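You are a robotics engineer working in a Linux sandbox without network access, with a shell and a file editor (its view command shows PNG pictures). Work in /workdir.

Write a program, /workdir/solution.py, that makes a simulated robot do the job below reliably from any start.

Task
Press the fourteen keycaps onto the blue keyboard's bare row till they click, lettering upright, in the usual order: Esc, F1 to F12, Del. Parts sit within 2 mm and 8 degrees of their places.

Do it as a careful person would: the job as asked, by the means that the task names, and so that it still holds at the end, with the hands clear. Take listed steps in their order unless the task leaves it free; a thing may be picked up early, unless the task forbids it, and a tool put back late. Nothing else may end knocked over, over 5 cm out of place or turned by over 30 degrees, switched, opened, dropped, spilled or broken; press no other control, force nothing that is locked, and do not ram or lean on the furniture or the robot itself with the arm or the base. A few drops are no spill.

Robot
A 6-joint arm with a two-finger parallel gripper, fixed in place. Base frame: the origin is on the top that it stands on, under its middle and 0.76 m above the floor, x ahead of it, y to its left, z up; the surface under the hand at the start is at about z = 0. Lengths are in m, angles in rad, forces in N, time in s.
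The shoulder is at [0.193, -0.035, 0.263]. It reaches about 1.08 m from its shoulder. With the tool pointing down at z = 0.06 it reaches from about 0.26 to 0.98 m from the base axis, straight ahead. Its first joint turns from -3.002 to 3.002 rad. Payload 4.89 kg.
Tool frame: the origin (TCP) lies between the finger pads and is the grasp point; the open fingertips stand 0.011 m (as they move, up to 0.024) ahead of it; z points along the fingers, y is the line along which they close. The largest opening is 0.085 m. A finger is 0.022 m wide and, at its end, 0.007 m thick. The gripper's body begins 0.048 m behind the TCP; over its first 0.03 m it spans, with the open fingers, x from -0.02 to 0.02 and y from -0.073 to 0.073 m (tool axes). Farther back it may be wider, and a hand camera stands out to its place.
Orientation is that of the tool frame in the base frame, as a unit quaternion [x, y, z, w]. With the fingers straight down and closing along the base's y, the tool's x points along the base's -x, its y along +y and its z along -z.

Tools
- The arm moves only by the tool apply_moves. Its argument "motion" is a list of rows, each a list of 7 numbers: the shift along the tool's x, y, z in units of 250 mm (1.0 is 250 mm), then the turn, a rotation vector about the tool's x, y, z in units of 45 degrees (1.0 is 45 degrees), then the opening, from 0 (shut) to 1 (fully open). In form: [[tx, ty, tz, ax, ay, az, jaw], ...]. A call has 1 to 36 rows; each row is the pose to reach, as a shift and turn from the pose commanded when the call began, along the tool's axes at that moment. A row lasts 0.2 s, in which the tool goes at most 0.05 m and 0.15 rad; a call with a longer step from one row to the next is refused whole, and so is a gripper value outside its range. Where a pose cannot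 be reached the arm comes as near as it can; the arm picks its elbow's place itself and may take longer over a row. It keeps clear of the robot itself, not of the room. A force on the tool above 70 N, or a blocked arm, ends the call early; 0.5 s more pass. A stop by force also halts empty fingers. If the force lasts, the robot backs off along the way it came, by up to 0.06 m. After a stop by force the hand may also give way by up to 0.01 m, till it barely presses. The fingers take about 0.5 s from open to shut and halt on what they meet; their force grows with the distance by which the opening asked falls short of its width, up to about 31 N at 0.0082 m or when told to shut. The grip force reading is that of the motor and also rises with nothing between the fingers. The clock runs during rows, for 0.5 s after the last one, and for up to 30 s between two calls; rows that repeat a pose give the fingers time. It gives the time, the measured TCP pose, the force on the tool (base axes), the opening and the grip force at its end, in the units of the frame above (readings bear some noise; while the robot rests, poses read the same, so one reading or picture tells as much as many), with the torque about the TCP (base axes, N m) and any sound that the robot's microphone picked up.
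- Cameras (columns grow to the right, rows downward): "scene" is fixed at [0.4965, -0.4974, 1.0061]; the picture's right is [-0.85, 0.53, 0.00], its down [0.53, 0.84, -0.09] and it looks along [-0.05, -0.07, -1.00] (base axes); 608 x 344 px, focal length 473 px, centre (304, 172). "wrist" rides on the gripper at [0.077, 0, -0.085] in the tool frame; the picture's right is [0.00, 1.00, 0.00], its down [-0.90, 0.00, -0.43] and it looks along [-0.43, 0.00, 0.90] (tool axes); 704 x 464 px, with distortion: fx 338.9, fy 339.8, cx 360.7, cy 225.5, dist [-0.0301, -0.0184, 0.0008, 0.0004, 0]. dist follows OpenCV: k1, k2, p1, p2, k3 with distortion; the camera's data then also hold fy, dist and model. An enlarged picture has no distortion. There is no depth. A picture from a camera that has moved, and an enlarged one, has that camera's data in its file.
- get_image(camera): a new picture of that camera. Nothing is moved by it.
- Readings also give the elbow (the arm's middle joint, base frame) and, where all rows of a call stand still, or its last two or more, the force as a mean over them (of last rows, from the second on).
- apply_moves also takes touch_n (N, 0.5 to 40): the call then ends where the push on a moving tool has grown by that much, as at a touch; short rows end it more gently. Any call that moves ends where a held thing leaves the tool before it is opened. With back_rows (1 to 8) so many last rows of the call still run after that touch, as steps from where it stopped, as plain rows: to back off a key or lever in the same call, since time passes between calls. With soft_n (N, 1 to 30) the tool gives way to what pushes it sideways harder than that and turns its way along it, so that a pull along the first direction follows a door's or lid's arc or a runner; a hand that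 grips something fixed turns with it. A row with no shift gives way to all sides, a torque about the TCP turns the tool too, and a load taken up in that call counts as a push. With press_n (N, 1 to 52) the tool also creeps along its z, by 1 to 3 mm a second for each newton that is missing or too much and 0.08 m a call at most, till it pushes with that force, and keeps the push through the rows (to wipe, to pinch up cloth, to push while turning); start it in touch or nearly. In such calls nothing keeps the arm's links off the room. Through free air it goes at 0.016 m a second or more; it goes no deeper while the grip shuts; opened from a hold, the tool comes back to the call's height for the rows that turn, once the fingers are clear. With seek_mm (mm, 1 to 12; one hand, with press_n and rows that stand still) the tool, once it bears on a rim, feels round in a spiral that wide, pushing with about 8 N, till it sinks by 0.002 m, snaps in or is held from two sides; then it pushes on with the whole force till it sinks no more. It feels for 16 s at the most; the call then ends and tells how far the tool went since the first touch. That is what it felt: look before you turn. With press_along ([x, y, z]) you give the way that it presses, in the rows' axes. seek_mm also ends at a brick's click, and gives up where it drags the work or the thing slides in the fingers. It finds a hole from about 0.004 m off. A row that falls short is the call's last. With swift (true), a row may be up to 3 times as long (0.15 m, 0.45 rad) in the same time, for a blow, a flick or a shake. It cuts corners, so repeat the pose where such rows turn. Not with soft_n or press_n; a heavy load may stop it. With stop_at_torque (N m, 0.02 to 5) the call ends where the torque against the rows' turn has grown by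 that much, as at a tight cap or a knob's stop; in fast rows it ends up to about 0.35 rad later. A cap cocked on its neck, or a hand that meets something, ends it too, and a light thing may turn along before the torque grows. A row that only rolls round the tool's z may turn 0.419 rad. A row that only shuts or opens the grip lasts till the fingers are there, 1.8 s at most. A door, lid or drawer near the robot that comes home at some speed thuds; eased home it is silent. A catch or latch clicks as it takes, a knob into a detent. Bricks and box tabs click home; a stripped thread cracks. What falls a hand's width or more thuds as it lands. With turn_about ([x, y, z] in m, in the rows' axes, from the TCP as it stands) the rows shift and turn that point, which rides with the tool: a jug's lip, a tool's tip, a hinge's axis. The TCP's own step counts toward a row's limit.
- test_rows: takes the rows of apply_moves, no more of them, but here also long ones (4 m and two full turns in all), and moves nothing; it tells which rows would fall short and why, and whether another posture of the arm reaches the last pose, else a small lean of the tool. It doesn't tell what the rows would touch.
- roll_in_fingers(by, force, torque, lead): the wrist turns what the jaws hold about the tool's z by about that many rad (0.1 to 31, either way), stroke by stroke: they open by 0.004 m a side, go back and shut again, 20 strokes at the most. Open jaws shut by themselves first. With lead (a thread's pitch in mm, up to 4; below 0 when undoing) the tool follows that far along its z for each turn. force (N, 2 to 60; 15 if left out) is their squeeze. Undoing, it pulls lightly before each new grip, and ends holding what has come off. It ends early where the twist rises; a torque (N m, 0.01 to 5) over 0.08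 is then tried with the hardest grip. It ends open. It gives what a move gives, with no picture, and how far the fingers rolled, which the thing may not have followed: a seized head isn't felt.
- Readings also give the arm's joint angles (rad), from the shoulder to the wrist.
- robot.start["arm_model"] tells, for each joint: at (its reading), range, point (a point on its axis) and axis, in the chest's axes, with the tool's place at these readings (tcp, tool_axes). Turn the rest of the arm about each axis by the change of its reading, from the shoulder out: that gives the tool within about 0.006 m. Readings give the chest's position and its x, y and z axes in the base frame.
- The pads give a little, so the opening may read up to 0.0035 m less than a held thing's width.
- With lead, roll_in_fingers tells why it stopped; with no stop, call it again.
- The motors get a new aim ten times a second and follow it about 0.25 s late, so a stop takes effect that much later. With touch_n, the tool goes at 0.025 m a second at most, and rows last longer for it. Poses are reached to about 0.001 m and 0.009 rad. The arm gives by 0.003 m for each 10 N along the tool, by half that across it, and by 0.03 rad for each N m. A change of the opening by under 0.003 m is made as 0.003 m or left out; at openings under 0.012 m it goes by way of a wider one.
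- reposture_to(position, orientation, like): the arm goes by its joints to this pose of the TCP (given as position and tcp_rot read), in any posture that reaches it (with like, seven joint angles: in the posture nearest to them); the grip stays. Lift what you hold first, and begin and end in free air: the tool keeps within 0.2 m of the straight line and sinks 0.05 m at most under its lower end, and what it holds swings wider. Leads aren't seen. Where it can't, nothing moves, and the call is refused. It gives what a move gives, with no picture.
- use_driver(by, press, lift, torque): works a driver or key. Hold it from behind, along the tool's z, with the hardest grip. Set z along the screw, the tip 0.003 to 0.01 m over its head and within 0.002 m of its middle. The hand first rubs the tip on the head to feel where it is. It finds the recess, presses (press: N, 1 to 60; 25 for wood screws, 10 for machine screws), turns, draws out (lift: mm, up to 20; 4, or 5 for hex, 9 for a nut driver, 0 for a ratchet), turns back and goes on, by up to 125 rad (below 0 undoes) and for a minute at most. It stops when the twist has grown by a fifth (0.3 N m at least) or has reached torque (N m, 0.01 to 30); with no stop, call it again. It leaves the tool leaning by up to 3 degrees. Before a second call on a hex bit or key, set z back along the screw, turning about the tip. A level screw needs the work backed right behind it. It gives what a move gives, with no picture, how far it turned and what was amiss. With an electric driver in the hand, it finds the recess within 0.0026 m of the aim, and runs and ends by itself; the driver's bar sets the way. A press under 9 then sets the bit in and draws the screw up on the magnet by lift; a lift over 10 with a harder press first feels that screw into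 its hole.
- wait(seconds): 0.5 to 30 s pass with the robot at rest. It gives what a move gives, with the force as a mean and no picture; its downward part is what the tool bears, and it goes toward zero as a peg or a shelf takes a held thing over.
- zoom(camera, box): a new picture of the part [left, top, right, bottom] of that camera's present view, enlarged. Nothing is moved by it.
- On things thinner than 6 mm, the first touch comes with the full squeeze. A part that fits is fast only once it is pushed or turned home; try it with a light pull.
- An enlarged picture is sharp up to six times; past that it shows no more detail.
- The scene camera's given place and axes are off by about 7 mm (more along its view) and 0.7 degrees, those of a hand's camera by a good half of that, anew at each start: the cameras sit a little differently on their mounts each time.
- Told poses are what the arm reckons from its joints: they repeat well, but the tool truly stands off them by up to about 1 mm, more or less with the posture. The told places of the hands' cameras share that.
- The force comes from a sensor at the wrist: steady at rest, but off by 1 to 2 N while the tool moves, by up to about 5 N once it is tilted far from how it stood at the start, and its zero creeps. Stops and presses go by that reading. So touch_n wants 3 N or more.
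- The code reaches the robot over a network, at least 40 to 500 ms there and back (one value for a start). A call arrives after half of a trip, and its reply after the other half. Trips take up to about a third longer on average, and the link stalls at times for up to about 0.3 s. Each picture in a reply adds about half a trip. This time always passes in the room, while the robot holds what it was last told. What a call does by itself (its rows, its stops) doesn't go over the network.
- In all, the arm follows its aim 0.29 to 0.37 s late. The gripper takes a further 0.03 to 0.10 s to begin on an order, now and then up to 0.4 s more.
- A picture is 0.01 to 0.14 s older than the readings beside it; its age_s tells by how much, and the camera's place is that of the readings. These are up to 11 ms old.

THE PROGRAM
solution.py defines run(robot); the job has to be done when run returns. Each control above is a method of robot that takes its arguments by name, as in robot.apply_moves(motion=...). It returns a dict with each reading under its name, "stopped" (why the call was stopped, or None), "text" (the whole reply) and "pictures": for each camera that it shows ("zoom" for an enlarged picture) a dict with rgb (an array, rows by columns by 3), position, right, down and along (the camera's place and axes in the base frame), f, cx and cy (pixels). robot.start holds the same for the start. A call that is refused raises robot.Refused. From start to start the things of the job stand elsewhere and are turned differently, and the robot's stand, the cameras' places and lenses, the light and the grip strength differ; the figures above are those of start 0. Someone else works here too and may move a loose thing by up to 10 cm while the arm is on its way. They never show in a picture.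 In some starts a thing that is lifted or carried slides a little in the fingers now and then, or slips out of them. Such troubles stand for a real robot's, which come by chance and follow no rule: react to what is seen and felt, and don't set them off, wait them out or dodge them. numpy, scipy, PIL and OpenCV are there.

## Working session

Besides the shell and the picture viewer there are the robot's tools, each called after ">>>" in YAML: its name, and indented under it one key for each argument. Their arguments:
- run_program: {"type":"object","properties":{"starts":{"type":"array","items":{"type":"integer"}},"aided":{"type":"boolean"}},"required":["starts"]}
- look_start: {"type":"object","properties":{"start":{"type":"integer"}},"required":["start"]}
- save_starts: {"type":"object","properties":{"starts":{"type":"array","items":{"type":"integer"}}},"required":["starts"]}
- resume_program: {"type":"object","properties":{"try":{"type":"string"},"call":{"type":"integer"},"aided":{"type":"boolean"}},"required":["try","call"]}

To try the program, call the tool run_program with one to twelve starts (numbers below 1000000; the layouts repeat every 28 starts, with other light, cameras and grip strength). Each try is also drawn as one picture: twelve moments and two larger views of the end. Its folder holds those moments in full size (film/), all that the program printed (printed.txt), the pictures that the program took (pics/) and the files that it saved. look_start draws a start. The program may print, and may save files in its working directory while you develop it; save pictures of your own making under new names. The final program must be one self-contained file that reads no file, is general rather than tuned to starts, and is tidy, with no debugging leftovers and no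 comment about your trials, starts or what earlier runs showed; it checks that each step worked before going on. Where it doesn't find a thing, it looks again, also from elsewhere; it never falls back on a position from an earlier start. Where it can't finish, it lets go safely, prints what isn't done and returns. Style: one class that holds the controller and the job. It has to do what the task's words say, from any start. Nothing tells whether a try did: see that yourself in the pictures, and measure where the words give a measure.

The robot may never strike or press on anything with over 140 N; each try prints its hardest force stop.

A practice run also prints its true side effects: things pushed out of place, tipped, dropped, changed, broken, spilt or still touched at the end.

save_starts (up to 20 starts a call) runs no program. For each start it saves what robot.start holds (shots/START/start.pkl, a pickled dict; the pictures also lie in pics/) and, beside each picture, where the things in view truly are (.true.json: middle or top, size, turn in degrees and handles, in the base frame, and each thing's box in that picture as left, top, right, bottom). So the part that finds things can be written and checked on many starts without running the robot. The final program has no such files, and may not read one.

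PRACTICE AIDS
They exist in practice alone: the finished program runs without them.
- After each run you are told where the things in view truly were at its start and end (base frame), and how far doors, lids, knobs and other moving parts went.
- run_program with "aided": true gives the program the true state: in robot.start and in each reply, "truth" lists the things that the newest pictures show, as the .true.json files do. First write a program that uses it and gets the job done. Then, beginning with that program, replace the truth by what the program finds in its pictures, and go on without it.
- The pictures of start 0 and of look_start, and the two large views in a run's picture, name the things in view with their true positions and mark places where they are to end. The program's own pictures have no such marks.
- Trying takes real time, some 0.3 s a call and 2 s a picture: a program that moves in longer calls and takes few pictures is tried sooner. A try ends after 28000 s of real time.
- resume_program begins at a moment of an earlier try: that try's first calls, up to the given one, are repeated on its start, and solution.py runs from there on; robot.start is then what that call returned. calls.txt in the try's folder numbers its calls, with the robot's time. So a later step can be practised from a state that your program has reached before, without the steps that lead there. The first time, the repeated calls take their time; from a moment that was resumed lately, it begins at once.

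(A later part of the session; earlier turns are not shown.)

```bash
cd /workdir; python3 dev/rep.py 20 | cut -c1-230 | sed 's/  */ /g'
```

```text
== 020_start11
 #65 row [14, 14, 10, 14, 13] mount [-1.09 -3.56 11.12] [0.11 0.28 0.24] level -20.7 ERR [-0.23 0.94 -0.72] [ 0. 0. -0.01]
 survey [0, 1, 2, 3, 4, 5, 6, 7, 8, 9, 10, 11, 12, 13] strays 2 tones [ -0.11 0.49 136.58] bounds [ -737.02 142.98 -1142.19 -567.73] [ -762.19 117.81 -1138.1 -579.56]
 #488 !! All fourteen caps clicked into place.
 #488 !! calls 488 time 740.3 cpu 19
 leans -5 0 5 10 10 -10 40* 10 45* 10 10 10 15* 10 10 45*s 10 20 | push [28, 24, 20, 14, 14, 24, 25, 19, 26, 16, 20, 21, 15, 27] | set z -0.3 1.5 early 0 | top z 0.9 1.3 leans 0
== 020_start13
 #59 !! Caps: the arm does not get to its goal
 #69 !! Caps: the arm does not get to its goal
 #109 t196 survey/look_at/travel 2 [ 45.5 253.5 190.8] F [0.8, 0.5, 0.5] w 0.0268 0.0 stopped in row 2: the arm was blocked (upper arm on something outside); the commanded pose is now the measured
 #109 !! Caps: a move was stopped
 #122 !! Esc: the arm does not get to its goal
 #132 !! Esc: the arm does not get to its goal
 #143 !! Esc: the arm does not get to its goal
 #416 !! F7: the fingers did not shut on it
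 #421 !! F7: it does not lie where it was thought to
 #644 !! All fourteen caps clicked into place.
 #644 !! calls 644 time 1118.9 cpu 33
 leans 10 10 15 15 20 20* 25 30 5* 35 30 35 55 45 0* 45 45* 40 | push [26, 29, 35, 40, 40, 35, 26, 22, 19, 22, 22, 24, 7, 11] | set z -0.2 2.0 early 0 | top z 0.5 1.8 leans 25
== 020_start17
 #58 row [14, 14, 14, 13, 11] mount [-3.68 1.16 5.14] [-0.12 -0.05 -0.43] level -20.0 ERR [ 0.53 1.43 -0. ] [0. 0. 0.75]
 survey [0, 1, 2, 3, 4, 5, 6, 7, 8, 9, 10, 11, 12, 13] strays 2 tones [ 0.02 0.63 99.71] bounds [ -728.68 151.32 -1145.51 -575.58] [ -737.73 142.27 -1124.33 -573.54]
 #280 t456 fit/pick/feel_down 11 [ 385.6 -447.8 9.6] F [-0.3, -0.5, 0.8] w 0.0269 0.2 stopped in row 11: the force on
 #645 !! F12: no grip on it suits its seat
 #812 !! Del: no grip on it suits its seat
 #826 !! Del: no grip on it suits its seat
 #846 !! Del: no grip on it suits its seat
 #860 !! Del: no grip on it suits its seat
 #874 !! Del: no grip on it suits its seat
 #888 !! Del: no grip on it suits its seat
 #996 held Del 0.998 vs plan [-3.23 0.22 0.01] [ 0.02 -0.58 0.27] tip 3.9 ERR [ 0.24 -0.73 -0.9 ] [-0.03 -0.69 0.53] tilt 0
 #1024 !! Del: no grip on it suits its seat
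 #1038 !! Del: no grip on it suits its seat
 #1052 !! Del: no grip on it suits its seat
 #1066 !! Del: no grip on it suits its seat
 #1080 !! Del: no grip on it suits its seat
 #1094 !! Del: no grip on it suits its seat
 #1100 !! Not fitted: Del
 #1100 !! calls 1100 time 1833.5 cpu 39
 leans 10 10 10 10 10 10 5 35* 5 -5* 0 -10 -10 -10 -10 -10 10* 5* 15* 10* 5* 10* 5* 10* 20*s 10* 10* 5* 15* 10* 5* 0* 5* 15*s 20* 15* 10* 15* 10* 15* 10* 15* 5* 0* 20* 5*s 20* 10* 25* 0* 15* 5* 10* 10* 15* 10* 15* 20* 5* 5* 0*s 1
== 020_start18
 #66 row [14, 10, 14, 10, 14] mount [2.24 1.23 0.81] [ 0.29 -0.11 0.03] level -0.2 ERR [ 0.48 1.99 -0.18] [0. 0. 0.34]
 survey [0, 1, 2, 3, 4, 5, 6, 7, 8, 9, 10, 11, 12, 13] strays 6 tones [ -0.07 0.53 120.81] bounds [-231. 649. -343. 227.] [-234.35 645.65 -346.85 220.84]
 #375 t598 fit/pick/feel_down 11 [ 519.9 -213.6 34.5] F [-3.7, -1.3, -0.3] w 0.0267 0.1 stopped in row 10: the arm was
 #375 !! F10: the fingers met something on the way down
 #391 held F10 0.951 vs plan [2.64 0.49 2.7 ] [-0.06 -9.7 0.4 ] tip 1.7 ERR [-1.32 3.28 7.32] [-0.14 -9.77 0.11] tilt 7
 #396 held F10 0.947 vs plan [5. 0.42 4.32] [ -0.1 -15.7 1.35] tip 0.9 ERR [-0.46 6.82 10.22] [ 0.19 -6.09 0.42] tilt 29
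 #396 seat F10 [-1.87 -0. 0. ] [ 0. 0. -0.]
 #396 !! F10: there is no free spot to set it down
 #397 !! F10: there is no free spot to set it down
 #398 !! F10: there is no free spot to set it down
 #399 !! F10: there is no free spot to set it down
 #400 !! F10: there is no free spot to set it down
 #401 !! F11: there is no free spot to set it down
 #402 !! F11: there is no free spot to set it down
 #403 !! F11: there is no free spot to set it down
 #404 !! F11: there is no free spot to set it down
 #405 !! F11: there is no free spot to set it down
 #406 !! F11: there is no free spot to set it down
 #407 !! F12: there is no free spot to set it down
 #408 !! F12: there is no free spot to set it down
 #409 !! F12: there is no free spot to set it down
 #410 !! F12: there is no free spot to set it down
 #411 !! F12: there is no free spot to set it down
 #412 !! F12: there is no free spot to set it down
 #413 !! Del: there is no free spot to set it down
 #414 !! Del: there is no free spot to set it down
 #415 !! Del: there is no free spot to set it down
 #416 !! Del: there is no free spot to set it down
 #417 !! Del: there is no free spot to set it down
 #418 !! Del: there is no free spot to set it down
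 #419 !! Row: there is no free spot to set it down
 #420 !! Row: there is no free spot to set it down
 #421 !! F10: there is no free spot to set it down
 #422 !! F10: there is no free spot to set it down
 #423 !! F10: there is no free spot to set it down
 #424 !! F10: there is no free spot to set it down
 #425 !! F10: there is no free spot to set it down
 #426 !! F10: there is no free spot to set it down
 #427 !! F11: there is no free spot to set it down
 #428 !! F11: there is no free spot to set it down
 #429 !! F11: there is no free spot to set it down
 #430 !! F11: there is no free spot to set it down
 #431 !! F11: there is no free spot to set it down
 #432 !! F11: there is no free spot to set it down
 #433 !! F12: there is no free spot to set it down
 #434 !! F12: there is no free spot to set it down
 #435 !! F12: there is no free spot to set it down
 #436 !! F12: there is no free spot to set it down
 #437 !! F12: there is no free spot to set it down
 #438 !! F12: there is no free spot to set it down
 #439 !! Del: there is no free spot to set it down
 #440 !! Del: there is no free spot to set it down
 #441 !! Del: there is no free spot to set it down
 #442 !! Del: there is no free spot to set it down
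 #443 !! Del: there is no free spot to set it down
 #444 !! Del: there is no free spot to set it down
 #445 !! Row: there is no free spot to set it down
 #446 !! Row: there is no free spot to set it down
 #446 !! calls 446 time 695.4 cpu 23
 leans 10 15 15* 20 10* 25 25 30 35 35 45 5* 50 40* 45 | push [33, 40, 26, 13, 12, 21, 18, 14, 25, 14] | set z -0.0 15.5 early 0 | top z 1.5 2.1 leans 25
== 020_start26
 #76 row [14, 14, 11, 11, 14] mount [0.52 1.9 0.7 ] [ 0.14 -0.08 0.5 ] level -20.0 ERR [1.5 1.39 0.02] [ 0. 0. -0.51]
 survey [0, 1, 2, 3, 4, 5, 6, 7, 8, 9, 10, 11, 12, 13] strays 5 tones [-0.09 0.51 97.48] bounds [ -718.19 161.81 -1103.33 -522.79] [ -717.03 162.97 -1087.6 -523.82]
 #122 sits F1 False 0.998 [ 6.68 -0.34 -0.99] [-2.78 22.15 0.78]
 #122 !! F1: it did not stay on its switch
 #128 !! F1: it does not lie where it was thought to
 #139 !! F1: it does not lie where it was thought to
 #150 !! F1: it does not lie where it was thought to
 #161 !! F1: it does not lie where it was thought to
 #172 !! F1: it does not lie where it was thought to
 #211 seat F3 [-1.83 -0.35 0. ] [ 0. 0. -0.]
 #283 held F6 0.991 vs plan [2.88 0.08 0.43] [-0.04 -0.27 5.55] tip 3.6 ERR [ 0.3 -0.65 0.08] [ 0.19 -0.29 -0.05] tilt 1
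 #286 held F6 0.991 vs plan [ 3.14 0.03 -0.25] [-0.08 -0.45 5.23] tip 4.3 ERR [-1.12 -0.52 -0.69] [-0.11 -0.16 0.29] tilt 1
 #527 !! F1: it was not found
 #578 !! All fourteen caps clicked into place.
 #578 !! calls 578 time 889.9 cpu 40
 leans 15 -10 10 10 -5 10 25s 10 10 10 10 10 10 10 -10 | push [26, 13, 18, 13, 19, 13, 15, 21, 15, 21, 21, 24, 16, 14] | set z -0.4 1.9 early 0 | top z 0.3 1.6 leans 25
== 020_start7
 #72 row [14, 14, 13, 12, 12] mount [-1.53 -0.26 -2.71] [-0.22 0.31 0.04] level -20.3 ERR [ 0.34 1.39 -0.32] [0. 0. 0.3]
 survey [0, 1, 2, 3, 4, 5, 6, 7, 8, 9, 10, 11, 12, 13] strays 2 tones [ 0.13 0.73 100.16] bounds [ -731. 149. -1043. -475.] [ -706.99 173.01 -1034.22 -487.75]
 #353 held F10 0.996 vs plan [0.41 0.36 1.17] [ 0. -0.29 -5.12] tip 2.8 ERR [0.47 0.29 0.54] [ 0.14 -0.35 0.66] tilt 5
 #467 !! All fourteen caps clicked into place.
 #467 !! calls 467 time 668.5 cpu 18
 leans 10 30s 35* 10 10 10 10 10 10 5 10 35*s 10 10 10 10 | push [28, 17, 18, 21, 26, 26, 26, 26, 15, 11, 25, 24, 19, 14] | set z -0.3 1.4 early 0 | top z 0.2 0.6 leans 0
```

```bash
cd /workdir; wc -l src/*.py; cat src/a_head.py
```

```text
  229 src/a_head.py
  204 src/b_vision.py
  650 src/c_job.py
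 1083 total
"""Press the fourteen keycaps onto the bare row of the blue keyboard, from Esc to Del.

Poses are 4x4 matrices in the base frame, and most helpers take stacks of them. A cap's frame lies
in the middle of its foot, x along its lettering and z through its top. The row's frame lies in the
middle of the bare row, x from Esc to Del, at the level of a seated cap's foot.
"""
import base64
import itertools
import zlib
from types import SimpleNamespace

import cv2
import numpy as np
from numpy.linalg import inv, norm
from scipy import ndimage
from scipy.optimize import least_squares
from scipy.spatial.transform import Rotation

# The keyboard, its caps and their surroundings (m).
LABELS = ['Esc'] + [f'F{n}' for n in range(1, 13)] + ['Del']
SEATS = 0.01905 * np.array([-7.5, -6, -5, -4, -3, -1.5, -0.5, 0.5, 1.5, 3, 4, 5, 6, 7.5])
CASE = (-0.163, 0.163, -0.125, 0.019)       # left, right, front, back in the row's frame
KEYS = (-0.153, 0.153, -0.117, -0.021)
ROW_HEIGHT, CASE_HEIGHT, KEYS_HEIGHT = 0.0243, 0.0183, 0.033
CAP_FOOT, CAP_TOP, CAP_HEIGHT = 0.0182, 0.0143, 0.0116
TRAY_FLOOR, TRAY_RIM = 0.004, 0.007

# The desk stands in a corner, with a bench along its other side and a shelf over the back of that.
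DESK_LENGTH = 0.88
BENCH_STEPS = [(0.0, 0.021), (0.03, 0.08), (0.11, 0.19)]    # beyond its edge, height kept free
SHELF_DEPTH, SHELF_HEIGHT = 0.24, 0.39

# The lettering of the caps: 14 patches of 44 x 44 cells with five shades of ink.
LETTER_CELL = 0.0003
LETTERS = np.frombuffer(zlib.decompress(base64.b64decode('''
@LETTERS@
''')), np.uint8).reshape(14, 44, 44).astype(np.float32) / 4
INKED = ndimage.binary_dilation(LETTERS.any(0), iterations=2)

# The arm and the hand (m, rad).
SHOULDER = np.array([0.06, 0.0, 0.263])
SIDE_STEP, UPPER_ARM, FOREARM, WRIST, HAND = 0.134, 0.425, 0.3922, 0.1, 0.2421
JOINT_LOW = np.array([-2.9, -0.75, -1.0, -1.1, 0.3, -3.0])
JOINT_HIGH = np.array([2.9, 1.9, 4.0, 4.7, 2.84, 3.0])
LEAST_SPAN, MOST_SPAN = 0.152, 0.815        # from the shoulder to the wrist
STAND = np.array([                          # middles and half sizes of its plate, its mast and the arm's foot
    [(0, -0.041, 0.05), (0.155, 0.18, 0.06)], [(-0.09, -0.17, 0.5), (0.025, 0.025, 0.5)],
    [(0.06, 0, 0.2), (0.06, 0.06, 0.12)]])
FULL_OPENING, TIP, PAD_FLAT, PAD_CORNER = 0.085, 0.0244, 0.007, 0.004
HAND_BALLS = np.array(                      # x, y, z in the tool's frame, and radius
    [(0, side * y, z, 0.018) for side in (-1, 1) for y, z in ((.03, -.02), (.05, -.05), (.052, -.075))]
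    + [(0, 0, -0.08, 0.035), (-0.042, 0, -0.1, 0.028), (0.082, 0, -0.099, 0.024)]
    + [(0, 0, z, 0.044) for z in (-0.12, -0.16, -0.2, -0.24, -0.275)])
ARM_RADII = [0.048] * 4 + [0.065] * 3 + [0.058] * 3 + [0.048] * 3   # wrist, elbow, upper arm, forearm

# How the job is done (m, N).
GRIP_HEIGHT = 0.004         # of the fingertips over the foot of a held cap
OPEN, RELEASE = 0.027, 0.024
HOVER = 0.05
TOUCH, HARDEST_PUSH = 4.0, 50.0
LEGIBLE, SURE = 0.85, 0.95   # scores of a reading
FINGER_LINE = 255           # the fingers show below this line of the wrist camera's picture
MAP_CELL, MAP_HALF = 0.002, 1.4
UP = np.array([0.0, 0.0, 1.0])


# ---------------------------------------------------------------------------------- geometry

def pose(position=(0, 0, 0), turn=(0, 0, 0)):
    """The poses with these positions and rotation vectors."""
    position, turn = np.broadcast_arrays(np.array(position, float), np.array(turn, float))
    result = np.zeros(position.shape[:-1] + (4, 4))
    matrices = Rotation.from_rotvec(turn.reshape(-1, 3).copy()).as_matrix()
    result[..., :3, :3] = matrices.reshape(position.shape + (3,))
    result[..., :3, 3] = position
    result[..., 3, 3] = 1
    return result


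def spin(angle, axis=UP):
    return pose(turn=np.multiply.outer(angle, axis))


def lifted(poses, height):
    return pose(np.multiply.outer(height, UP)) @ poses


def turn_of(poses):
    return Rotation.from_matrix(poses[..., :3, :3]).as_rotvec()


def place_of(poses):
    return poses[..., :3, 3]


def apply(poses, points):
    return np.asarray(points) @ poses[..., :3, :3].swapaxes(-1, -2) + poses[..., None, :3, 3]


def gap(first, second):
    """The distance and the angle between poses."""
    step = inv(first) @ second
    return norm(place_of(step), axis=-1), norm(turn_of(step), axis=-1)


def between(first, second, shares):
    step = inv(first) @ second
    return first @ pose(np.multiply.outer(shares, place_of(step)), np.multiply.outer(shares, turn_of(step)))


def unit(vectors):
    return vectors / np.maximum(norm(vectors, axis=-1, keepdims=True), 1e-9)


def dot(first, second):
    return (first * second).sum(-1)


def ring(count):
    angles = np.arange(count) * 2 * np.pi / count
    return np.c_[np.cos(angles), np.sin(angles), np.zeros(count)]


def lattice(count, cell):
    """A square of points round the origin, laid out as a picture seen from above."""
    x, y = np.meshgrid(*[(np.arange(count) - (count - 1) / 2) * cell] * 2)
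    return np.stack([x, -y, 0 * x], -1)


def within(points, box, margin=0.0):
    x, y = points[..., 0], points[..., 1]
    return (x > box[0] - margin) & (x < box[1] + margin) & (y > box[2] - margin) & (y < box[3] + margin)


# ---------------------------------------------------------------------------------- the arm

def arm_for(tools):
    """Joint angles (elbow up), the middles of balls that fill the arm and its leeway to its limits (m)."""
    x, z = tools[..., :3, 0], tools[..., :3, 2]
    last = place_of(tools) - HAND * z - SHOULDER
    radius = np.maximum(norm(last[..., :2], axis=-1), SIDE_STEP)
    base = np.arctan2(last[..., 1], last[..., 0]) - np.arcsin(SIDE_STEP / radius)
    ahead = np.stack([np.cos(base), np.sin(base), 0 * base], -1)
    left = np.cross(UP, ahead)
    link = unit(np.cross(z, left))
    middle = last - WRIST * link
    out, high = dot(middle, ahead), middle[..., 2]
    cosine = (out ** 2 + high ** 2 - UPPER_ARM ** 2 - FOREARM ** 2) / (2 * UPPER_ARM * FOREARM)
    elbow = np.arccos(np.clip(cosine, -1, 1))
    upper = np.arctan2(out, high) - np.arctan2(FOREARM * np.sin(elbow), UPPER_ARM + FOREARM * np.cos(elbow))
    angles = np.stack([base, upper, elbow,
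                       upper + elbow - np.arctan2(-link[..., 2], dot(link, ahead)),
                       np.arctan2(dot(z, np.cross(left, link)), dot(z, left)),
                       np.arctan2(dot(z, np.cross(x, link)), -dot(link, x))], -1)
    leeway = np.min([0.1 * np.minimum(angles - JOINT_LOW, JOINT_HIGH - angles).min(-1), radius - SIDE_STEP - 0.02,
                     np.hypot(out, np.maximum(high, 0)) - LEAST_SPAN, MOST_SPAN - np.hypot(out, high)], 0)
    bend = UPPER_ARM * (np.sin(upper)[..., None] * ahead + np.cos(upper)[..., None] * UP)
    end = middle - SIDE_STEP * left
    balls = ([middle - side * left for side in (-0.02, 0.05, 0.11, 0.15)]
             + [bend + side * left for side in (-0.02, 0.07, 0.16)]
             + [share * bend + SIDE_STEP * left for share in (0.3, 0.5, 0.75)]
             + [bend + share * (end - bend) for share in (0.25, 0.5, 0.75)])
    return angles, SHOULDER + np.stack(balls, -2), leeway


def strain(tools):
    """What it costs to work so near to the arm's limits."""
    return 1.3 * (1 - np.sqrt(np.clip(arm_for(tools)[2] / 0.03, 0, 1)))


def tool_for(angles):
    """The tool's poses at these joint angles."""
    base, upper, elbow, pitch, lean, roll = np.moveaxis(angles, -1, 0)
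    y_axis = (0, 1, 0)
    return (pose(SHOULDER) @ spin(base) @ pose((0, SIDE_STEP, 0)) @ spin(upper, y_axis)
            @ pose(UP * UPPER_ARM) @ spin(elbow, y_axis) @ pose(UP * FOREARM) @ spin(-pitch, y_axis)
            @ pose((WRIST, 0, 0)) @ spin(-lean - np.pi / 2, (1, 0, 0)) @ spin(roll + np.pi) @ pose(UP * HAND))


def finger_points(opening):
    """Points on the outline of the fingers' lower ends, in the tool's frame."""
    pad = [(x, thick, TIP - back) for thick in (0.0005, 0.004, 0.0075)
           for x, back in ((0, 0), (.0035, 0), (.007, 0), (.01, .0012), (.011, .004), (.011, .012))]
    link = [(x, thick, TIP - back) for x in (0, 0.0075) for thick, back in ((.011, .007), (.014, .01), (.017, .024))]
    points = np.array(pad + link) + (0, opening / 2, 0)
    return np.vstack([points * (x, y, 1) for x in (-1, 1) for y in (-1, 1)])


def leaning(lean, pivot):
    """Poses in which the pads' ends just touch a face (z into it), their point `pivot` over its middle."""
    height = PAD_CORNER + (PAD_FLAT - abs(pivot)) * abs(np.sin(lean))
    return (pose(np.outer(-height, UP)) @ spin(lean, (0, 1, 0))
            @ pose(np.c_[-pivot, 0 * pivot, np.full_like(pivot, PAD_CORNER - TIP)]))


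def pushes_on(cap):
    """The poses in which the shut fingers bear on the middle of a cap's top, and how awkward each is."""
    turn, lean = np.array(list(itertools.product(
        np.arange(16) * np.pi / 8, np.radians([0, -15, 15, -25, 25, -35, 35, 45, 55])))).T
    top = cap @ pose(UP * CAP_HEIGHT) @ spin(turn) @ spin(np.pi, (0, 1, 0))
    return top @ leaning(lean, -PAD_FLAT * np.sign(lean)), 0.2 * (lean != 0) + (lean / 0.7) ** 2


def grips_on(cap):
    """The ways to take a cap by two opposite sides.

    The hand may lean about its closing line, and that line may be askew to the sides, as the cap
    turns into line when the fingers shut. Gives the tool's poses, the cap's pose in the tool once
    it is held, the openings needed and how awkward each grip is.
    """
    quarter, lean, skew = np.array(list(itertools.product(
        np.arange(4) * np.pi / 2, np.radians(np.arange(-10, 56, 5)), np.radians([0, -15, 15, -28, 28])))).T
    across = (cap @ spin(quarter))[:, :3, 1]
    down = unit(across * across[:, 2:] - UP)
    square = pose(apply(cap, [UP * CAP_HEIGHT / 2]).repeat(len(lean), 0))
    square[:, :3, :3] = np.stack([np.cross(across, down), across, down], -1)
    hand = pose(UP * (CAP_HEIGHT / 2 - GRIP_HEIGHT)) @ leaning(lean, -PAD_FLAT * np.clip(lean / 0.45, -1, 1))
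    usable = abs(across[:, 2]) < 0.55
    cost = ((lean - 0.15) / 0.6) ** 2 + 3.5 * (skew != 0) + 4 * abs(skew) + 4 * abs(across[:, 2])
    return SimpleNamespace(tool=(square @ spin(skew) @ hand)[usable], held=(inv(square @ hand) @ cap)[usable],
                           opening=(OPEN + 0.012 * abs(skew))[usable], cost=cost[usable])


def tip_height(held):
    """How far the pads end above the foot of a cap that is held so."""
    corners = [(x, 0, TIP - PAD_CORNER) for x in (-PAD_FLAT, PAD_FLAT)]
    return apply(inv(held), corners)[..., 2].min(-1) - PAD_CORNER
```

```bash
cd /workdir; cat src/b_vision.py
```

```text
# ---------------------------------------------------------------------------------- pictures

def view_of(picture, mount=np.eye(4)):
    """A picture with its camera, whose told pose is corrected by `mount`."""
    axes = Rotation.from_matrix(np.column_stack([picture[key] for key in ('right', 'down', 'along')]))
    told = pose(picture['position'], axes.as_rotvec())
    lens = np.array([[picture['f'], 0, picture['cx'] - 0.5],
                     [0, picture.get('fy', picture['f']), picture['cy'] - 0.5], [0, 0, 1]])
    return SimpleNamespace(image=np.asarray(picture['rgb'], np.float32), told=told, pose=told @ mount,
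                           lens=lens, distortion=np.array(picture.get('dist', np.zeros(5)), float))


def project(view, points):
    local = apply(inv(view.pose), points)
    x, y = np.moveaxis(local[..., :2] / np.maximum(local[..., 2:], 1e-3), -1, 0)
    k1, k2, p1, p2, k3 = view.distortion
    square = np.minimum(x * x + y * y, 2.0)
    gain = 1 + square * (k1 + square * (k2 + square * k3))
    bent = np.stack([x * gain + 2 * p1 * x * y + p2 * (square + 2 * x * x),
                     y * gain + 2 * p2 * x * y + p1 * (square + 2 * y * y)], -1)
    return bent * view.lens.diagonal()[:2] + view.lens[:2, 2]


def on_level(view, pixels, level):
    """Where the lines of sight through these pixels meet a level plane."""
    if len(pixels) == 0:
        return np.zeros((0, 3))
    flat = cv2.undistortPoints(np.array(pixels, float)[:, None], view.lens, view.distortion)[:, 0]
    rays = np.c_[flat, np.ones(len(flat))] @ view.pose[:3, :3].T
    return place_of(view.pose) + rays * (level - view.pose[2, 3]) / np.minimum(rays[:, 2:], -1e-3)


def sample(view, image, points):
    """The values of an image of this view at a lattice of points; zero outside the picture."""
    pixels = project(view, points).astype(np.float32)
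    values = cv2.remap(np.asarray(image, np.float32), pixels.reshape(-1, *pixels.shape[-2:]), None, cv2.INTER_LINEAR)
    return values.reshape(pixels.shape[:-1] + image.shape[2:])


def pixels_per_metre(view, point):
    return view.lens[0, 0] / max(apply(inv(view.pose), [point])[0, 2], 0.05)


def channels(view, blur=0.8):
    return np.moveaxis(cv2.GaussianBlur(view.image, (0, 0), blur) + 4, -1, 0)


def blobs(view, mask, level, least, most):
    """The pixel centres of the mask's patches that lie whole in the picture and have such areas (m2)."""
    _, _, stats, centres = cv2.connectedComponentsWithStats(mask.astype(np.uint8))
    whole = (stats[:, :2] > 0).all(1) & (stats[:, :2] + stats[:, 2:4] < mask.shape[::-1]).all(1)
    whole &= stats[:, 4] > 8
    areas = stats[whole, 4] / [pixels_per_metre(view, p) ** 2 for p in on_level(view, centres[whole], level)]
    return centres[whole][(areas > least) & (areas < most)]


def warmth_of(view):
    """How far each pixel tends to red rather than blue, and how bright it is."""
    red, green, blue = channels(view)
    return np.log(red / blue), green


def largest_part(mask):
    parts, _ = ndimage.label(ndimage.binary_opening(mask, iterations=2))
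    return parts == 1 + np.bincount(parts.ravel(), minlength=2)[1:].argmax()


def find_desk(view):
    """The wooden desk in a picture of the room, or None.

    It stands lengthwise between a light wall and a dark bench. Gives a frame with y from the wall
    toward the bench and x toward the open end, and the box that the desk fills in that frame.
    """
    red, green, blue = channels(view)
    warmth, _ = warmth_of(view)
    brown = (red > 1.06 * green) & (red < 1.6 * green) & (red > 45)
    wood = largest_part(brown & (warmth > np.median(warmth) + 0.25))
    if wood.sum() < 3000:
        return None
    grey = np.median(warmth[~wood])
    wood = largest_part(brown & (warmth > grey + 0.65 * (np.median(warmth[wood]) - grey)))
    outline = np.argwhere(wood & ~ndimage.binary_erosion(wood))[:, ::-1]
    inner = ((outline > 2) & (outline < np.array(wood.shape[::-1]) - 3)).all(1)
    rim, outward = on_level(view, outline, 0), ring(720)
    depth = outward @ rim.T
    extent = np.quantile(depth, 0.98, axis=1)
    on_side = np.exp(-((depth - extent[:, None]) / 0.006) ** 2) * inner
    length = on_side.sum(1)
    wall = np.argmax(np.sqrt(length * np.roll(length, 360)) / (extent + np.roll(extent, 360)) ** 2)
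    if length[wall] < 25:
        return None
    lightness = (sample(view, green, rim + 0.025 * outward[:, None]) * on_side).sum(1) / (length + 1)
    wall = max(wall, wall - 360, key=lambda side: lightness[side])
    wall, front, bench = (wall + np.array([0, 180, 360])) % 720
    return spin(front * np.pi / 360), np.array([extent[front] - DESK_LENGTH, extent[front], -extent[wall], extent[bench]])


def find_keyboard(view, around, reach):
    """The row's rough pose by the keyboard's blue case and grey keys, searched round a point, or None."""
    red, green, blue = channels(view)
    cell, size = 0.004, 111
    points = around + lattice(2 * int(reach / cell) + size, cell)
    colours = np.dstack([(blue > 1.15 * green) & (blue > 1.35 * red), red < 1.4 * blue])
    seen = sample(view, colours, points - UP * (ROW_HEIGHT - CASE_HEIGHT))
    best, found = 0.45, None
    for turned in spin(np.radians(np.arange(0, 360, 3))):
        local = apply(inv(turned), lattice(size, cell))
        keys = within(local, KEYS)
        case = within(local, CASE) & ~keys
        rest = within(local, CASE, 0.02) & ~case
        model = np.dstack([case / case.sum() - rest / rest.sum(), 0.35 * keys / keys.sum()])
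        scores = cv2.matchTemplate(seen, model.astype(np.float32), cv2.TM_CCORR)
        _, score, _, (column, line) = cv2.minMaxLoc(scores)
        if score > best:
            best, found = score, pose(points[line + size // 2, column + size // 2]) @ turned
    return found


def find_stems(view, level):
    """The pixels of the red stems of bare switches."""
    red, green, blue = channels(view, 0.6)
    redness = np.minimum(red - green, red - 2 * green + blue) / (red + 15)
    return blobs(view, ndimage.binary_fill_holes(redness > 0.22), level, 20e-6, 110e-6)


def match_stems(view, row, bare):
    """Pairs the stems in view with the bare seats of a row that is known roughly.

    Gives the row that fits them best, the seats' numbers and the stems' pixels.
    """
    pixels = find_stems(view, row[2, 3])
    pixels = pixels[(pixels[:, 1] < FINGER_LINE) | (abs(pixels[:, 0] - view.lens[0, 2]) > 130)]
    best, pairs = 0.5, (row, np.zeros(0, int), np.zeros((0, 2)))
    for rise, angle in itertools.product(np.linspace(-0.03, 0.03, 13), np.linspace(-0.08, 0.08, 11)):
        trial = lifted(row, rise) @ spin(angle)
        local = apply(inv(trial), on_level(view, pixels, trial[2, 3]))
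        offsets = (local[:, 0] + 1j * local[:, 1])[:, None] - SEATS[bare]
        for shift in offsets[abs(offsets) < 0.035]:
            misses = abs(offsets - shift)
            score = np.maximum(1 - (misses.min(0) / 0.005) ** 2, 0).sum() - 10 * abs(shift) - 10 * abs(rise) - abs(angle)
            if score > best:
                hit = misses.min(0) < 0.004
                best = score
                pairs = trial @ pose((shift.real, shift.imag, 0)), np.array(bare)[hit], pixels[misses.argmin(0)[hit]]
    return pairs


def ink_of(view, point):
    """How much darker than their surroundings the thin strokes in a picture are."""
    scale = pixels_per_metre(view, point)
    green = cv2.GaussianBlur(view.image[..., 1], (0, 0), max(0.7, 0.0001 * scale)) + 4
    brush = cv2.getStructuringElement(cv2.MORPH_ELLIPSE, (2 * round(0.0013 * scale) + 1,) * 2)
    return 1 - green / cv2.morphologyEx(green, cv2.MORPH_CLOSE, brush)


def standard(patches, blur):
    patches = ndimage.gaussian_filter(patches * INKED, blur, axes=(-2, -1)).reshape(*patches.shape[:-2], -1)
    patches = patches - patches.mean(-1, keepdims=True)
    return patches / np.maximum(patches.std(-1, keepdims=True), 0.05)


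def align_lettering(view, ink, cap, number, slack):
    """Refines a cap's pose by its lettering; `slack` is how far it may tilt about its x and y."""
    nudge = np.array([1e-4, 1e-4, 4e-4, 0.02, 0.02, 0.02])
    trials = pose(*np.split(np.vstack([np.zeros(6), np.diag(nudge)]), 2, axis=1))
    firmness = (nudge / [0.02, 0.02, 0.01, *slack, 1.0]) ** 2
    top, grid = cap @ pose(UP * CAP_HEIGHT), lattice(44, LETTER_CELL).reshape(-1, 3)
    moved = np.zeros(6)
    for blur in (2.0, 2.0, 2.0, 1.3, 1.3, 1.3, 0.8, 0.8, 0.8, 0.8):
        wanted = standard(LETTERS[number], blur)
        seen = standard(sample(view, ink, apply(top @ trials, grid).reshape(-1, 44, 44, 3)), blur)
        slope = seen[1:] - seen[0]
        step = np.linalg.solve(0.1 * slope @ slope.T + np.diag(firmness),
                               0.1 * slope @ (wanted - seen[0]) - firmness * moved)
        step /= max(1, abs(step).max() / 10)
        moved += step
        top = top @ pose(*np.split(step * nudge, 2))
    return SimpleNamespace(number=number, pose=top @ pose(-UP * CAP_HEIGHT), score=(wanted * seen[0]).mean())


def read_cap(view, guess, slack=(0.002, 0.002), turns=np.arange(36) * np.pi / 18, numbers=range(len(LABELS))):
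    """The best reading of a cap that lies near `guess` and about as tilted: number, pose and score."""
    def coarse(patch):
        return cv2.GaussianBlur(cv2.resize(patch, None, fx=0.5, fy=0.5, interpolation=cv2.INTER_AREA), (0, 0), 0.7)

    ink = ink_of(view, place_of(guess))
    small = {number: coarse(LETTERS[number])[1:-1] for number in numbers}
    grid = lattice(112, LETTER_CELL) + UP * CAP_HEIGHT
    peaks = []
    for frame in guess @ spin(turns):
        patch = coarse(sample(view, ink, apply(frame, grid)))
        patch[::2, ::2] += 0.05
        for number, letters in small.items():
            _, score, _, (column, line) = cv2.minMaxLoc(cv2.matchTemplate(patch, letters, cv2.TM_CCOEFF_NORMED))
            peaks.append((score, number, frame, 2 * LETTER_CELL * np.array([column - 17, 18 - line, 0])))
    _, number, frame, offset = max(peaks, key=lambda peak: peak[0])
    readings = [align_lettering(view, ink, frame @ pose(offset), number, slack)]
    seen = standard(sample(view, ink, apply(readings[0].pose, lattice(44, LETTER_CELL) + UP * CAP_HEIGHT)), 0.8)
    for rival in np.argsort(standard(LETTERS, 0.8) @ seen)[-4:]:
        if rival != number and rival in numbers:
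            readings.append(align_lettering(view, ink, frame @ pose(offset), rival, slack))
    return max(readings, key=lambda reading: reading.score)
```

```bash
cd /workdir; sed -n 1,330p src/c_job.py
```

```text
# ---------------------------------------------------------------------------------- the job

class KeycapFitter:
    """Moves the arm, keeps what is known of the desk and fits the caps one by one.

    A step that goes wrong raises RuntimeError; `persist` then gets the hand clear and starts over.
    """

    def __init__(self, robot):
        self.robot = robot
        self.clicked = False
        self.note(robot.start)
        self.aim = self.tool                    # the pose that the arm was last told
        self.opening = OPEN
        self.eye = inv(self.tool) @ view_of(robot.start['pictures']['wrist']).told
        self.mount = np.eye(4)                  # how the wrist camera sits off its told pose
        self.tones = None                       # warmth of grey and of wood, brightness of wood
        self.desk = self.bounds = self.rough_bounds = self.row = self.middle = None
        self.level = 0.0                        # of the desk's top
        self.wood = np.zeros((round(2 * MAP_HALF / MAP_CELL),) * 2, np.float32)   # votes for bare wood
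        self.relief = None
        self.barred = []                        # joint angles that the arm would not take
        self.loose = {}                         # poses of the loose caps, by number
        self.strays = []                        # places of cap-like things that couldn't be read
        self.held = self.carried = None         # pose of the held cap in the tool's frame, and its number
        self.troubled = False                   # whether the last step went wrong
        self.seated = set()

    # ------------------------------------------------------------------ moving

    def note(self, reply):
        self.tool = pose(reply['position'], Rotation.from_quat(reply['tcp_rot']).as_rotvec())
        self.force = np.array(reply.get('mean force', reply['force']))
        self.width = reply['grip_width']
        self.clicked |= any(word in str(reply.get('heard')) for word in ('snap', 'click'))

    def move(self, poses, **options):
        """One call through these poses; tells whether it was stopped."""
        steps = inv(self.aim) @ np.array(poses)
        rows = np.c_[place_of(steps) / 0.25, turn_of(steps) / (np.pi / 4),
                     np.full(len(steps), self.opening / FULL_OPENING)]
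        reply = self.robot.apply_moves(motion=rows.tolist(), **options)
        self.note(reply)
        self.aim = self.tool if reply['stopped'] else poses[-1]
        return bool(reply['stopped'])

    def line_to(self, goal, step, start=None):
        start = self.aim if start is None else start
        distance, angle = gap(start, goal)
        count = int(max(distance / step, angle / 0.08)) + 1
        return list(between(start, goal, np.arange(1, count + 1) / count))

    def set_opening(self, opening):
        self.opening = opening
        self.move([self.aim] * 3)

    def settle(self):
        """In free air the arm stands near what it was told, which keeps that from drifting."""
        self.aim = self.tool if gap(self.aim, self.tool)[0] > 0.003 else between(self.aim, self.tool, 0.5)

    def rise(self, height):
        self.move(self.line_to(lifted(self.tool, height), 0.015) + [lifted(self.tool, height)])
        self.settle()

    def feel_down(self, goal, slow):
        """Comes down on `goal`, slowly for the last stretch, and tells whether it touched something."""
        above = lifted(goal, max(self.aim[2, 3] - goal[2, 3] - 0.012, slow))
        near = lifted(goal, slow)
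        poses = self.line_to(above, 0.02) + self.line_to(near, 0.02, above) + self.line_to(goal, 0.0012, near)
        return self.move(poses, touch_n=TOUCH)

    def travel(self, goal):
        """Goes to a pose in free air, by a way that is clear."""
        for _ in range(3):
            poses = self.route(goal) + [goal]
            for first in range(0, len(poses), 20):
                if self.move(poses[first:first + 20]):
                    raise RuntimeError('a move was stopped')
            distance, angle = gap(self.tool, goal)
            self.settle()
            if distance < 0.004 and angle < 0.03:
                return
        self.barred.append(arm_for(goal)[0])
        raise RuntimeError('the arm does not get to its goal')

    # ------------------------------------------------------------------ keeping clear

    def cell_of(self, points):
        cells = np.stack([MAP_HALF - points[..., 1], MAP_HALF + points[..., 0]]) / MAP_CELL
        return tuple(np.clip(cells.astype(int), 0, len(self.wood) - 1))

    def update_relief(self, without=None):
        """Maps how high things stand over the desk, leaving out one cap."""
        def stamp(frame, box, height):
            lines, columns = self.cell_of(apply(frame, [(box[x], box[y], 0) for x, y in ((0, 2), (1, 2), (1, 3), (0, 3))]))
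            cv2.fillConvexPoly(self.relief, np.c_[columns, lines].astype(np.int32), height)

        self.relief = np.where(self.wood < 0, np.float32(TRAY_RIM), np.float32(0))
        first, last, wall, bench = self.bounds
        stamp(self.desk, (last, last + 0.3, wall, bench), -0.001)
        for inset, height in BENCH_STEPS:
            stamp(self.desk, (first - 0.05, last + 0.05, bench + inset, bench + 0.25), height)
        for along in np.arange(first - 0.4, last + 0.4, 0.1):
            stamp(self.desk, (along, along + 0.1, wall - 0.3, wall), 2.0)
        square = np.array([-0.5, 0.5, -0.5, 0.5])
        stamp(self.row, CASE, CASE_HEIGHT)
        for number in range(len(SEATS)):
            stamp(self.seat(number), square * 0.013, ROW_HEIGHT + (CAP_HEIGHT if number in self.seated else 0.003))
        stamp(self.row, KEYS, KEYS_HEIGHT)
        for number, cap in self.loose.items():
            if number != without:
                stamp(cap, square * CAP_FOOT, cap[2, 3] + CAP_HEIGHT - self.level)

    def height_over(self, points, least=-1.0):
        return points[..., 2] - self.level - np.maximum(self.relief[self.cell_of(points)], least)

    def can_stand(self, tools, margin=0.008):
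        """Whether the arm reaches these poses with its wrist and the hand's body clear of things."""
        angles, arm, leeway = arm_for(tools)
        possible = leeway > min(margin, 0.005)
        for barred in self.barred:
            possible &= norm(angles - barred, axis=-1) > 0.2
        middles = np.concatenate([apply(tools[possible], HAND_BALLS[:, :3]), arm[possible]], -2)
        radii = np.r_[HAND_BALLS[:, 3], ARM_RADII] + margin
        x, y, z = np.moveaxis(apply(inv(self.desk), middles), -1, 0)
        back, _, wall, bench = self.bounds
        shelf = np.maximum([x - back - SHELF_DEPTH, bench + 0.02 - y, self.level + SHELF_HEIGHT - z], 0)
        room = np.min([x - back - 0.01, y - wall, norm(shelf, axis=0) - 0.01], 0) - radii
        low = len(HAND_BALLS) + 4
        shell = radii[:low, None, None] * np.vstack([ring(10), unit(ring(6) - UP), -UP])
        heights = self.height_over(middles[:, :low, None] + shell, TRAY_RIM)
        stand = norm(np.maximum(abs(middles[:, :, None] - STAND[:, 0]) - STAND[:, 1], 0), axis=-1)
        stand[:, low:, 2] = np.inf
        own = stand.min(-1) - radii + margin
        possible[possible] = (room > 0).all(-1) & (own > 0).all(-1) & (heights > 0).all((-2, -1))
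        return possible

    def finger_room(self, tools, opening):
        return self.height_over(apply(tools, finger_points(opening))).min(-1)

    def effort(self, tools):
        """What it costs to get to these poses and to work there."""
        return 0.1 * norm(arm_for(tools)[0] - arm_for(self.aim)[0], axis=-1) + strain(tools)

    def leg(self, start, goal):
        """The poses of a clear way between two poses, straight if it can be, or None."""
        shares = np.linspace(0, 1, 241)[:, None]
        ends = np.array([start, goal])
        first, last = arm_for(ends)[0]
        line = place_of(start) + shares * (place_of(goal) - place_of(start))
        inner = np.minimum(shares, 1 - shares)[:, 0]
        room = min(0.008, self.finger_room(ends, OPEN).min() - 0.001)
        judged = slice(None) if self.can_stand(ends, 0).all() else inner > 0.1
        for arch, axes in itertools.product((0, 0.015, 0.05, 0.12), (slice(0, 3), slice(2, 3))):
            poses = tool_for(first + shares * (last - first))
            poses[:, axes, 3] = line[:, axes]
            poses[:, 2, 3] += arch * np.minimum(6 * inner, 1)
            turning = abs(np.diff(arm_for(poses)[0], axis=0)).max(1)
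            if (turning.max() < 0.15 and self.can_stand(poses[judged], 0).all()
                    and self.finger_room(poses, OPEN).min() > room):
                distance, angle = gap(poses[:-1], poses[1:])
                rows = np.r_[0, np.cumsum(np.max([distance / 0.03, angle / 0.095, turning / 0.15], 0))]
                marks = np.linspace(0, rows[-1], int(rows[-1]) + 2)[1:-1]
                return list(poses[np.searchsorted(rows, marks)]) + [goal]
        return None

    def route(self, goal):
        direct = self.leg(self.aim, goal)
        if direct:
            return direct
        stops = np.concatenate([self.viewpoints(self.middle, distance) for distance in (0.25, 0.35, 0.45)])
        detour = self.effort(stops) + 0.1 * norm(arm_for(stops)[0] - arm_for(goal)[0], axis=-1)
        for stop in stops[np.argsort(detour)[:60:2]]:
            there = self.leg(self.aim, stop)
            onward = there and self.leg(stop, goal)
            if onward:
                return there + onward
        raise RuntimeError('there is no clear way')

    def viewpoints(self, target, distance, slant=0.75):
        """Poses from which the wrist camera sees a point from above, clear of the fingers."""
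        leans = pose(turn=np.vstack([0 * UP, 0.3 * ring(8), 0.6 * ring(10)]))
        tools = (leans[:, None] @ spin(np.arange(16) * np.pi / 8) @ spin(np.pi, (0, 1, 0))).reshape(-1, 4, 4)
        sight = self.eye[:3, :3] @ unit(np.array([0, -0.15, 1]))
        tools[:, :3, 3] = target - tools[:, :3, :3] @ (place_of(self.eye) + distance * sight)
        tools = tools[tools[:, 2, :3] @ sight < -np.cos(slant)]
        return tools[self.can_stand(tools, 0.04) & (self.finger_room(tools, FULL_OPENING) > 0.02)]

    def look_at(self, target, distance=0.27, line=0 * UP):
        """Takes a picture of a point from a handy side, if possible with a line running across it."""
        for slant in (0.65, 0.85, 1.05):
            tools = np.concatenate([self.viewpoints(target, distance * share, slant) for share in (1, 1.2)])
            if len(tools):
                rays = target - place_of(tools @ self.eye)
                cost = self.effort(tools) + 0.8 * (1 + unit(rays)[:, 2]) + 2 * norm(rays, axis=1)
                cost -= (tools[:, :3, 1] @ line) ** 2
                self.travel(tools[cost.argmin()])
                return self.picture()
        return None

    # ------------------------------------------------------------------ finding things

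    def picture(self):
        return view_of(self.robot.get_image(camera='wrist')['pictures']['wrist'], self.mount)

    def close_up(self, view, point):
        """An enlarged picture round a point that `view`, the present one, shows."""
        size = np.array([118, 92])
        corner = np.clip(project(view, [point])[0] - size / 2, 0, np.array(view.image.shape[1::-1]) - size)
        box = [int(value) for value in (*corner, *(corner + size))]
        return view_of(self.robot.zoom(camera='wrist', box=box)['pictures']['zoom'], self.mount)

    def seat(self, number):
        return self.row @ pose((SEATS[number], 0, 0))

    def bare(self):
        return [number for number in range(len(SEATS)) if number not in self.seated]

    def find_work(self):
        """Finds the desk and the keyboard roughly; if they are hidden, the arm draws back."""
        for _ in range(4):
            view = view_of(self.robot.get_image(camera='scene')['pictures']['scene'])
            found = find_desk(view)
            if found:
                self.desk, self.rough_bounds = found
                centre = apply(self.desk, [(*self.rough_bounds.reshape(2, 2).mean(1), ROW_HEIGHT)])[0]
                self.row = find_keyboard(view, centre, 0.45)
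            if self.row is not None:
                self.middle = apply(self.row, [(0, (CASE[2] + CASE[3]) / 2, -ROW_HEIGHT)])[0]
                self.bounds = self.rough_bounds.copy()
                self.update_relief()
                return
            back = tool_for(arm_for(self.aim)[0] + (0, -0.15, 0, -0.15, 0, 0))
            self.move(self.line_to(back, 0.03))
        raise RuntimeError('the keyboard was not found')

    def find_row(self):
        """Looks the keyboard up and gives the view, the numbers of the bare seats in it and their pixels."""
        rough = self.row
        for offset in np.vstack([0 * UP, 0 * UP, 0.08 * ring(5)]):
            view = self.look_at(place_of(rough) + offset, 0.29, rough[:3, 0])
            found = None if view is None else find_keyboard(view, place_of(self.row), 0.2)
            if found is not None:
                rough, numbers, pixels = match_stems(view, found, self.bare())
                if len(numbers) > 0.8 * len(self.bare()):
                    self.row = rough
                    return view, numbers, pixels
        raise RuntimeError('the bare row was not found')

    def fit_row(self, sightings, calibrate):
        """Fits the row's pose to the stems as seen, and with `calibrate` the camera's mount as well."""
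        def poses_of(values):
            return self.mount @ pose(values[:3], values[3:6]), self.row @ pose(values[6:9], values[9] * UP)

        def misses(values):
            mount, row = poses_of(values)
            parts = [values / slack]
            for view, numbers, pixels in sightings:
                view.pose = view.told @ mount
                stems = apply(row, np.outer(SEATS[numbers], (1, 0, 0)))
                parts.append((project(view, stems) - pixels).ravel() / 0.6)
            return np.concatenate(parts)

        free = 1 if calibrate else 1e-3
        slack = np.r_[free * np.array([0.006] * 3 + [0.015] * 3), 0.05, 0.05, free * 0.05, 0.05]
        self.mount, self.row = poses_of(least_squares(misses, np.zeros(10), x_scale=slack, loss='soft_l1').x)
        self.level = self.row[2, 3] - ROW_HEIGHT
        self.middle = apply(self.row, [(0, (CASE[2] + CASE[3]) / 2, -ROW_HEIGHT)])[0]
        self.update_relief()

    def calibrate(self):
        """Views the bare row from five sides, which tells both its pose and how the camera sits."""
        sightings, used = [self.find_row()], [self.tool]
        self.fit_row(sightings, calibrate=True)
        for _ in range(7):
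            tools = np.concatenate([self.viewpoints(place_of(self.row), distance, 0.62) for distance in (0.22, 0.27)])
            if len(sightings) == 5 or len(tools) == 0:
                break
            lean = np.min([norm((tools @ self.eye - other @ self.eye)[:, :3, 2], axis=1) for other in used], 0)
            turn = np.min([gap(other, tools)[1] for other in used], 0)
            self.travel(tools[np.argmax(lean + 0.4 * turn - 0.5 * self.effort(tools))])
            used.append(self.tool)
            view = self.picture()
            _, numbers, pixels = match_stems(view, self.row, self.bare())
            if len(numbers) >= 10:
                sightings.append((view, numbers, pixels))
                self.fit_row(sightings, calibrate=True)
        if len(sightings) < 3:
            raise RuntimeError('the camera could not be calibrated')
        views = [view for view, _, _ in sightings]
        self.learn_tones(views)
        for view in views:
            self.map_desk(view)

    def learn_tones(self, views):
        """Learns what the grey keys and the wood round the keyboard look like in this light."""
        points = lattice(100, 0.005)
        keys, around = within(points, KEYS, -0.005), within(points, CASE, 0.08) & ~within(points, CASE, 0.02)
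        tones = np.array([sample(view, np.dstack(warmth_of(view)), apply(self.row, points)) for view in views])
        keys, around = (tones[:, part][tones[:, part, 1] > 0] for part in (keys, around))
        grey = np.median(keys[:, 0])
        wood = around[around[:, 0] > (grey + np.quantile(around[:, 0], 0.85)) / 2]
        self.tones = (grey, *np.median(wood, 0))

    def woodiness(self, view):
        """Per pixel: 0 for grey things and 1 for wood, and the brightness against that of wood."""
        warmth, brightness = warmth_of(view)
        grey, wood, wood_brightness = self.tones
        return (warmth - grey) / (wood - grey), brightness / wood_brightness

    def map_desk(self, view):
        """Notes where a picture shows bare wood or something grey, and trims the desk's sides to that."""
        woodiness, brightness = self.woodiness(view)
        votes = ((woodiness > 0.68) & (brightness > 0.3)) * 1.5 - (woodiness < 0.17)
        votes[FINGER_LINE:] = 0
        points = lattice(len(self.wood), MAP_CELL)
        lines, columns = self.cell_of(place_of(view.pose) + [(-0.4, 0.4, 0), (0.4, -0.4, 0)])
        window = slice(*lines), slice(*columns)
        self.wood[window] += sample(view, votes, points[window] + self.level * UP)
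        wood = points[ndimage.binary_opening(self.wood > 0, iterations=2)][::7]
        wood = wood[within(apply(inv(self.desk), wood), self.rough_bounds, 0.05)]
        if len(wood):
            extent = np.quantile(apply(inv(self.desk), wood)[:, :2], [0.001, 0.999], axis=0).T.ravel()
            self.bounds = np.where(abs(extent - self.rough_bounds) < 0.05, extent, self.rough_bounds)
            self.bounds[0] = self.bounds[1] - DESK_LENGTH
        self.update_relief()

    def cap_places(self, view):
        """Where a picture shows something of a cap's colour and size on the desk."""
        woodiness, brightness = self.woodiness(view)
```

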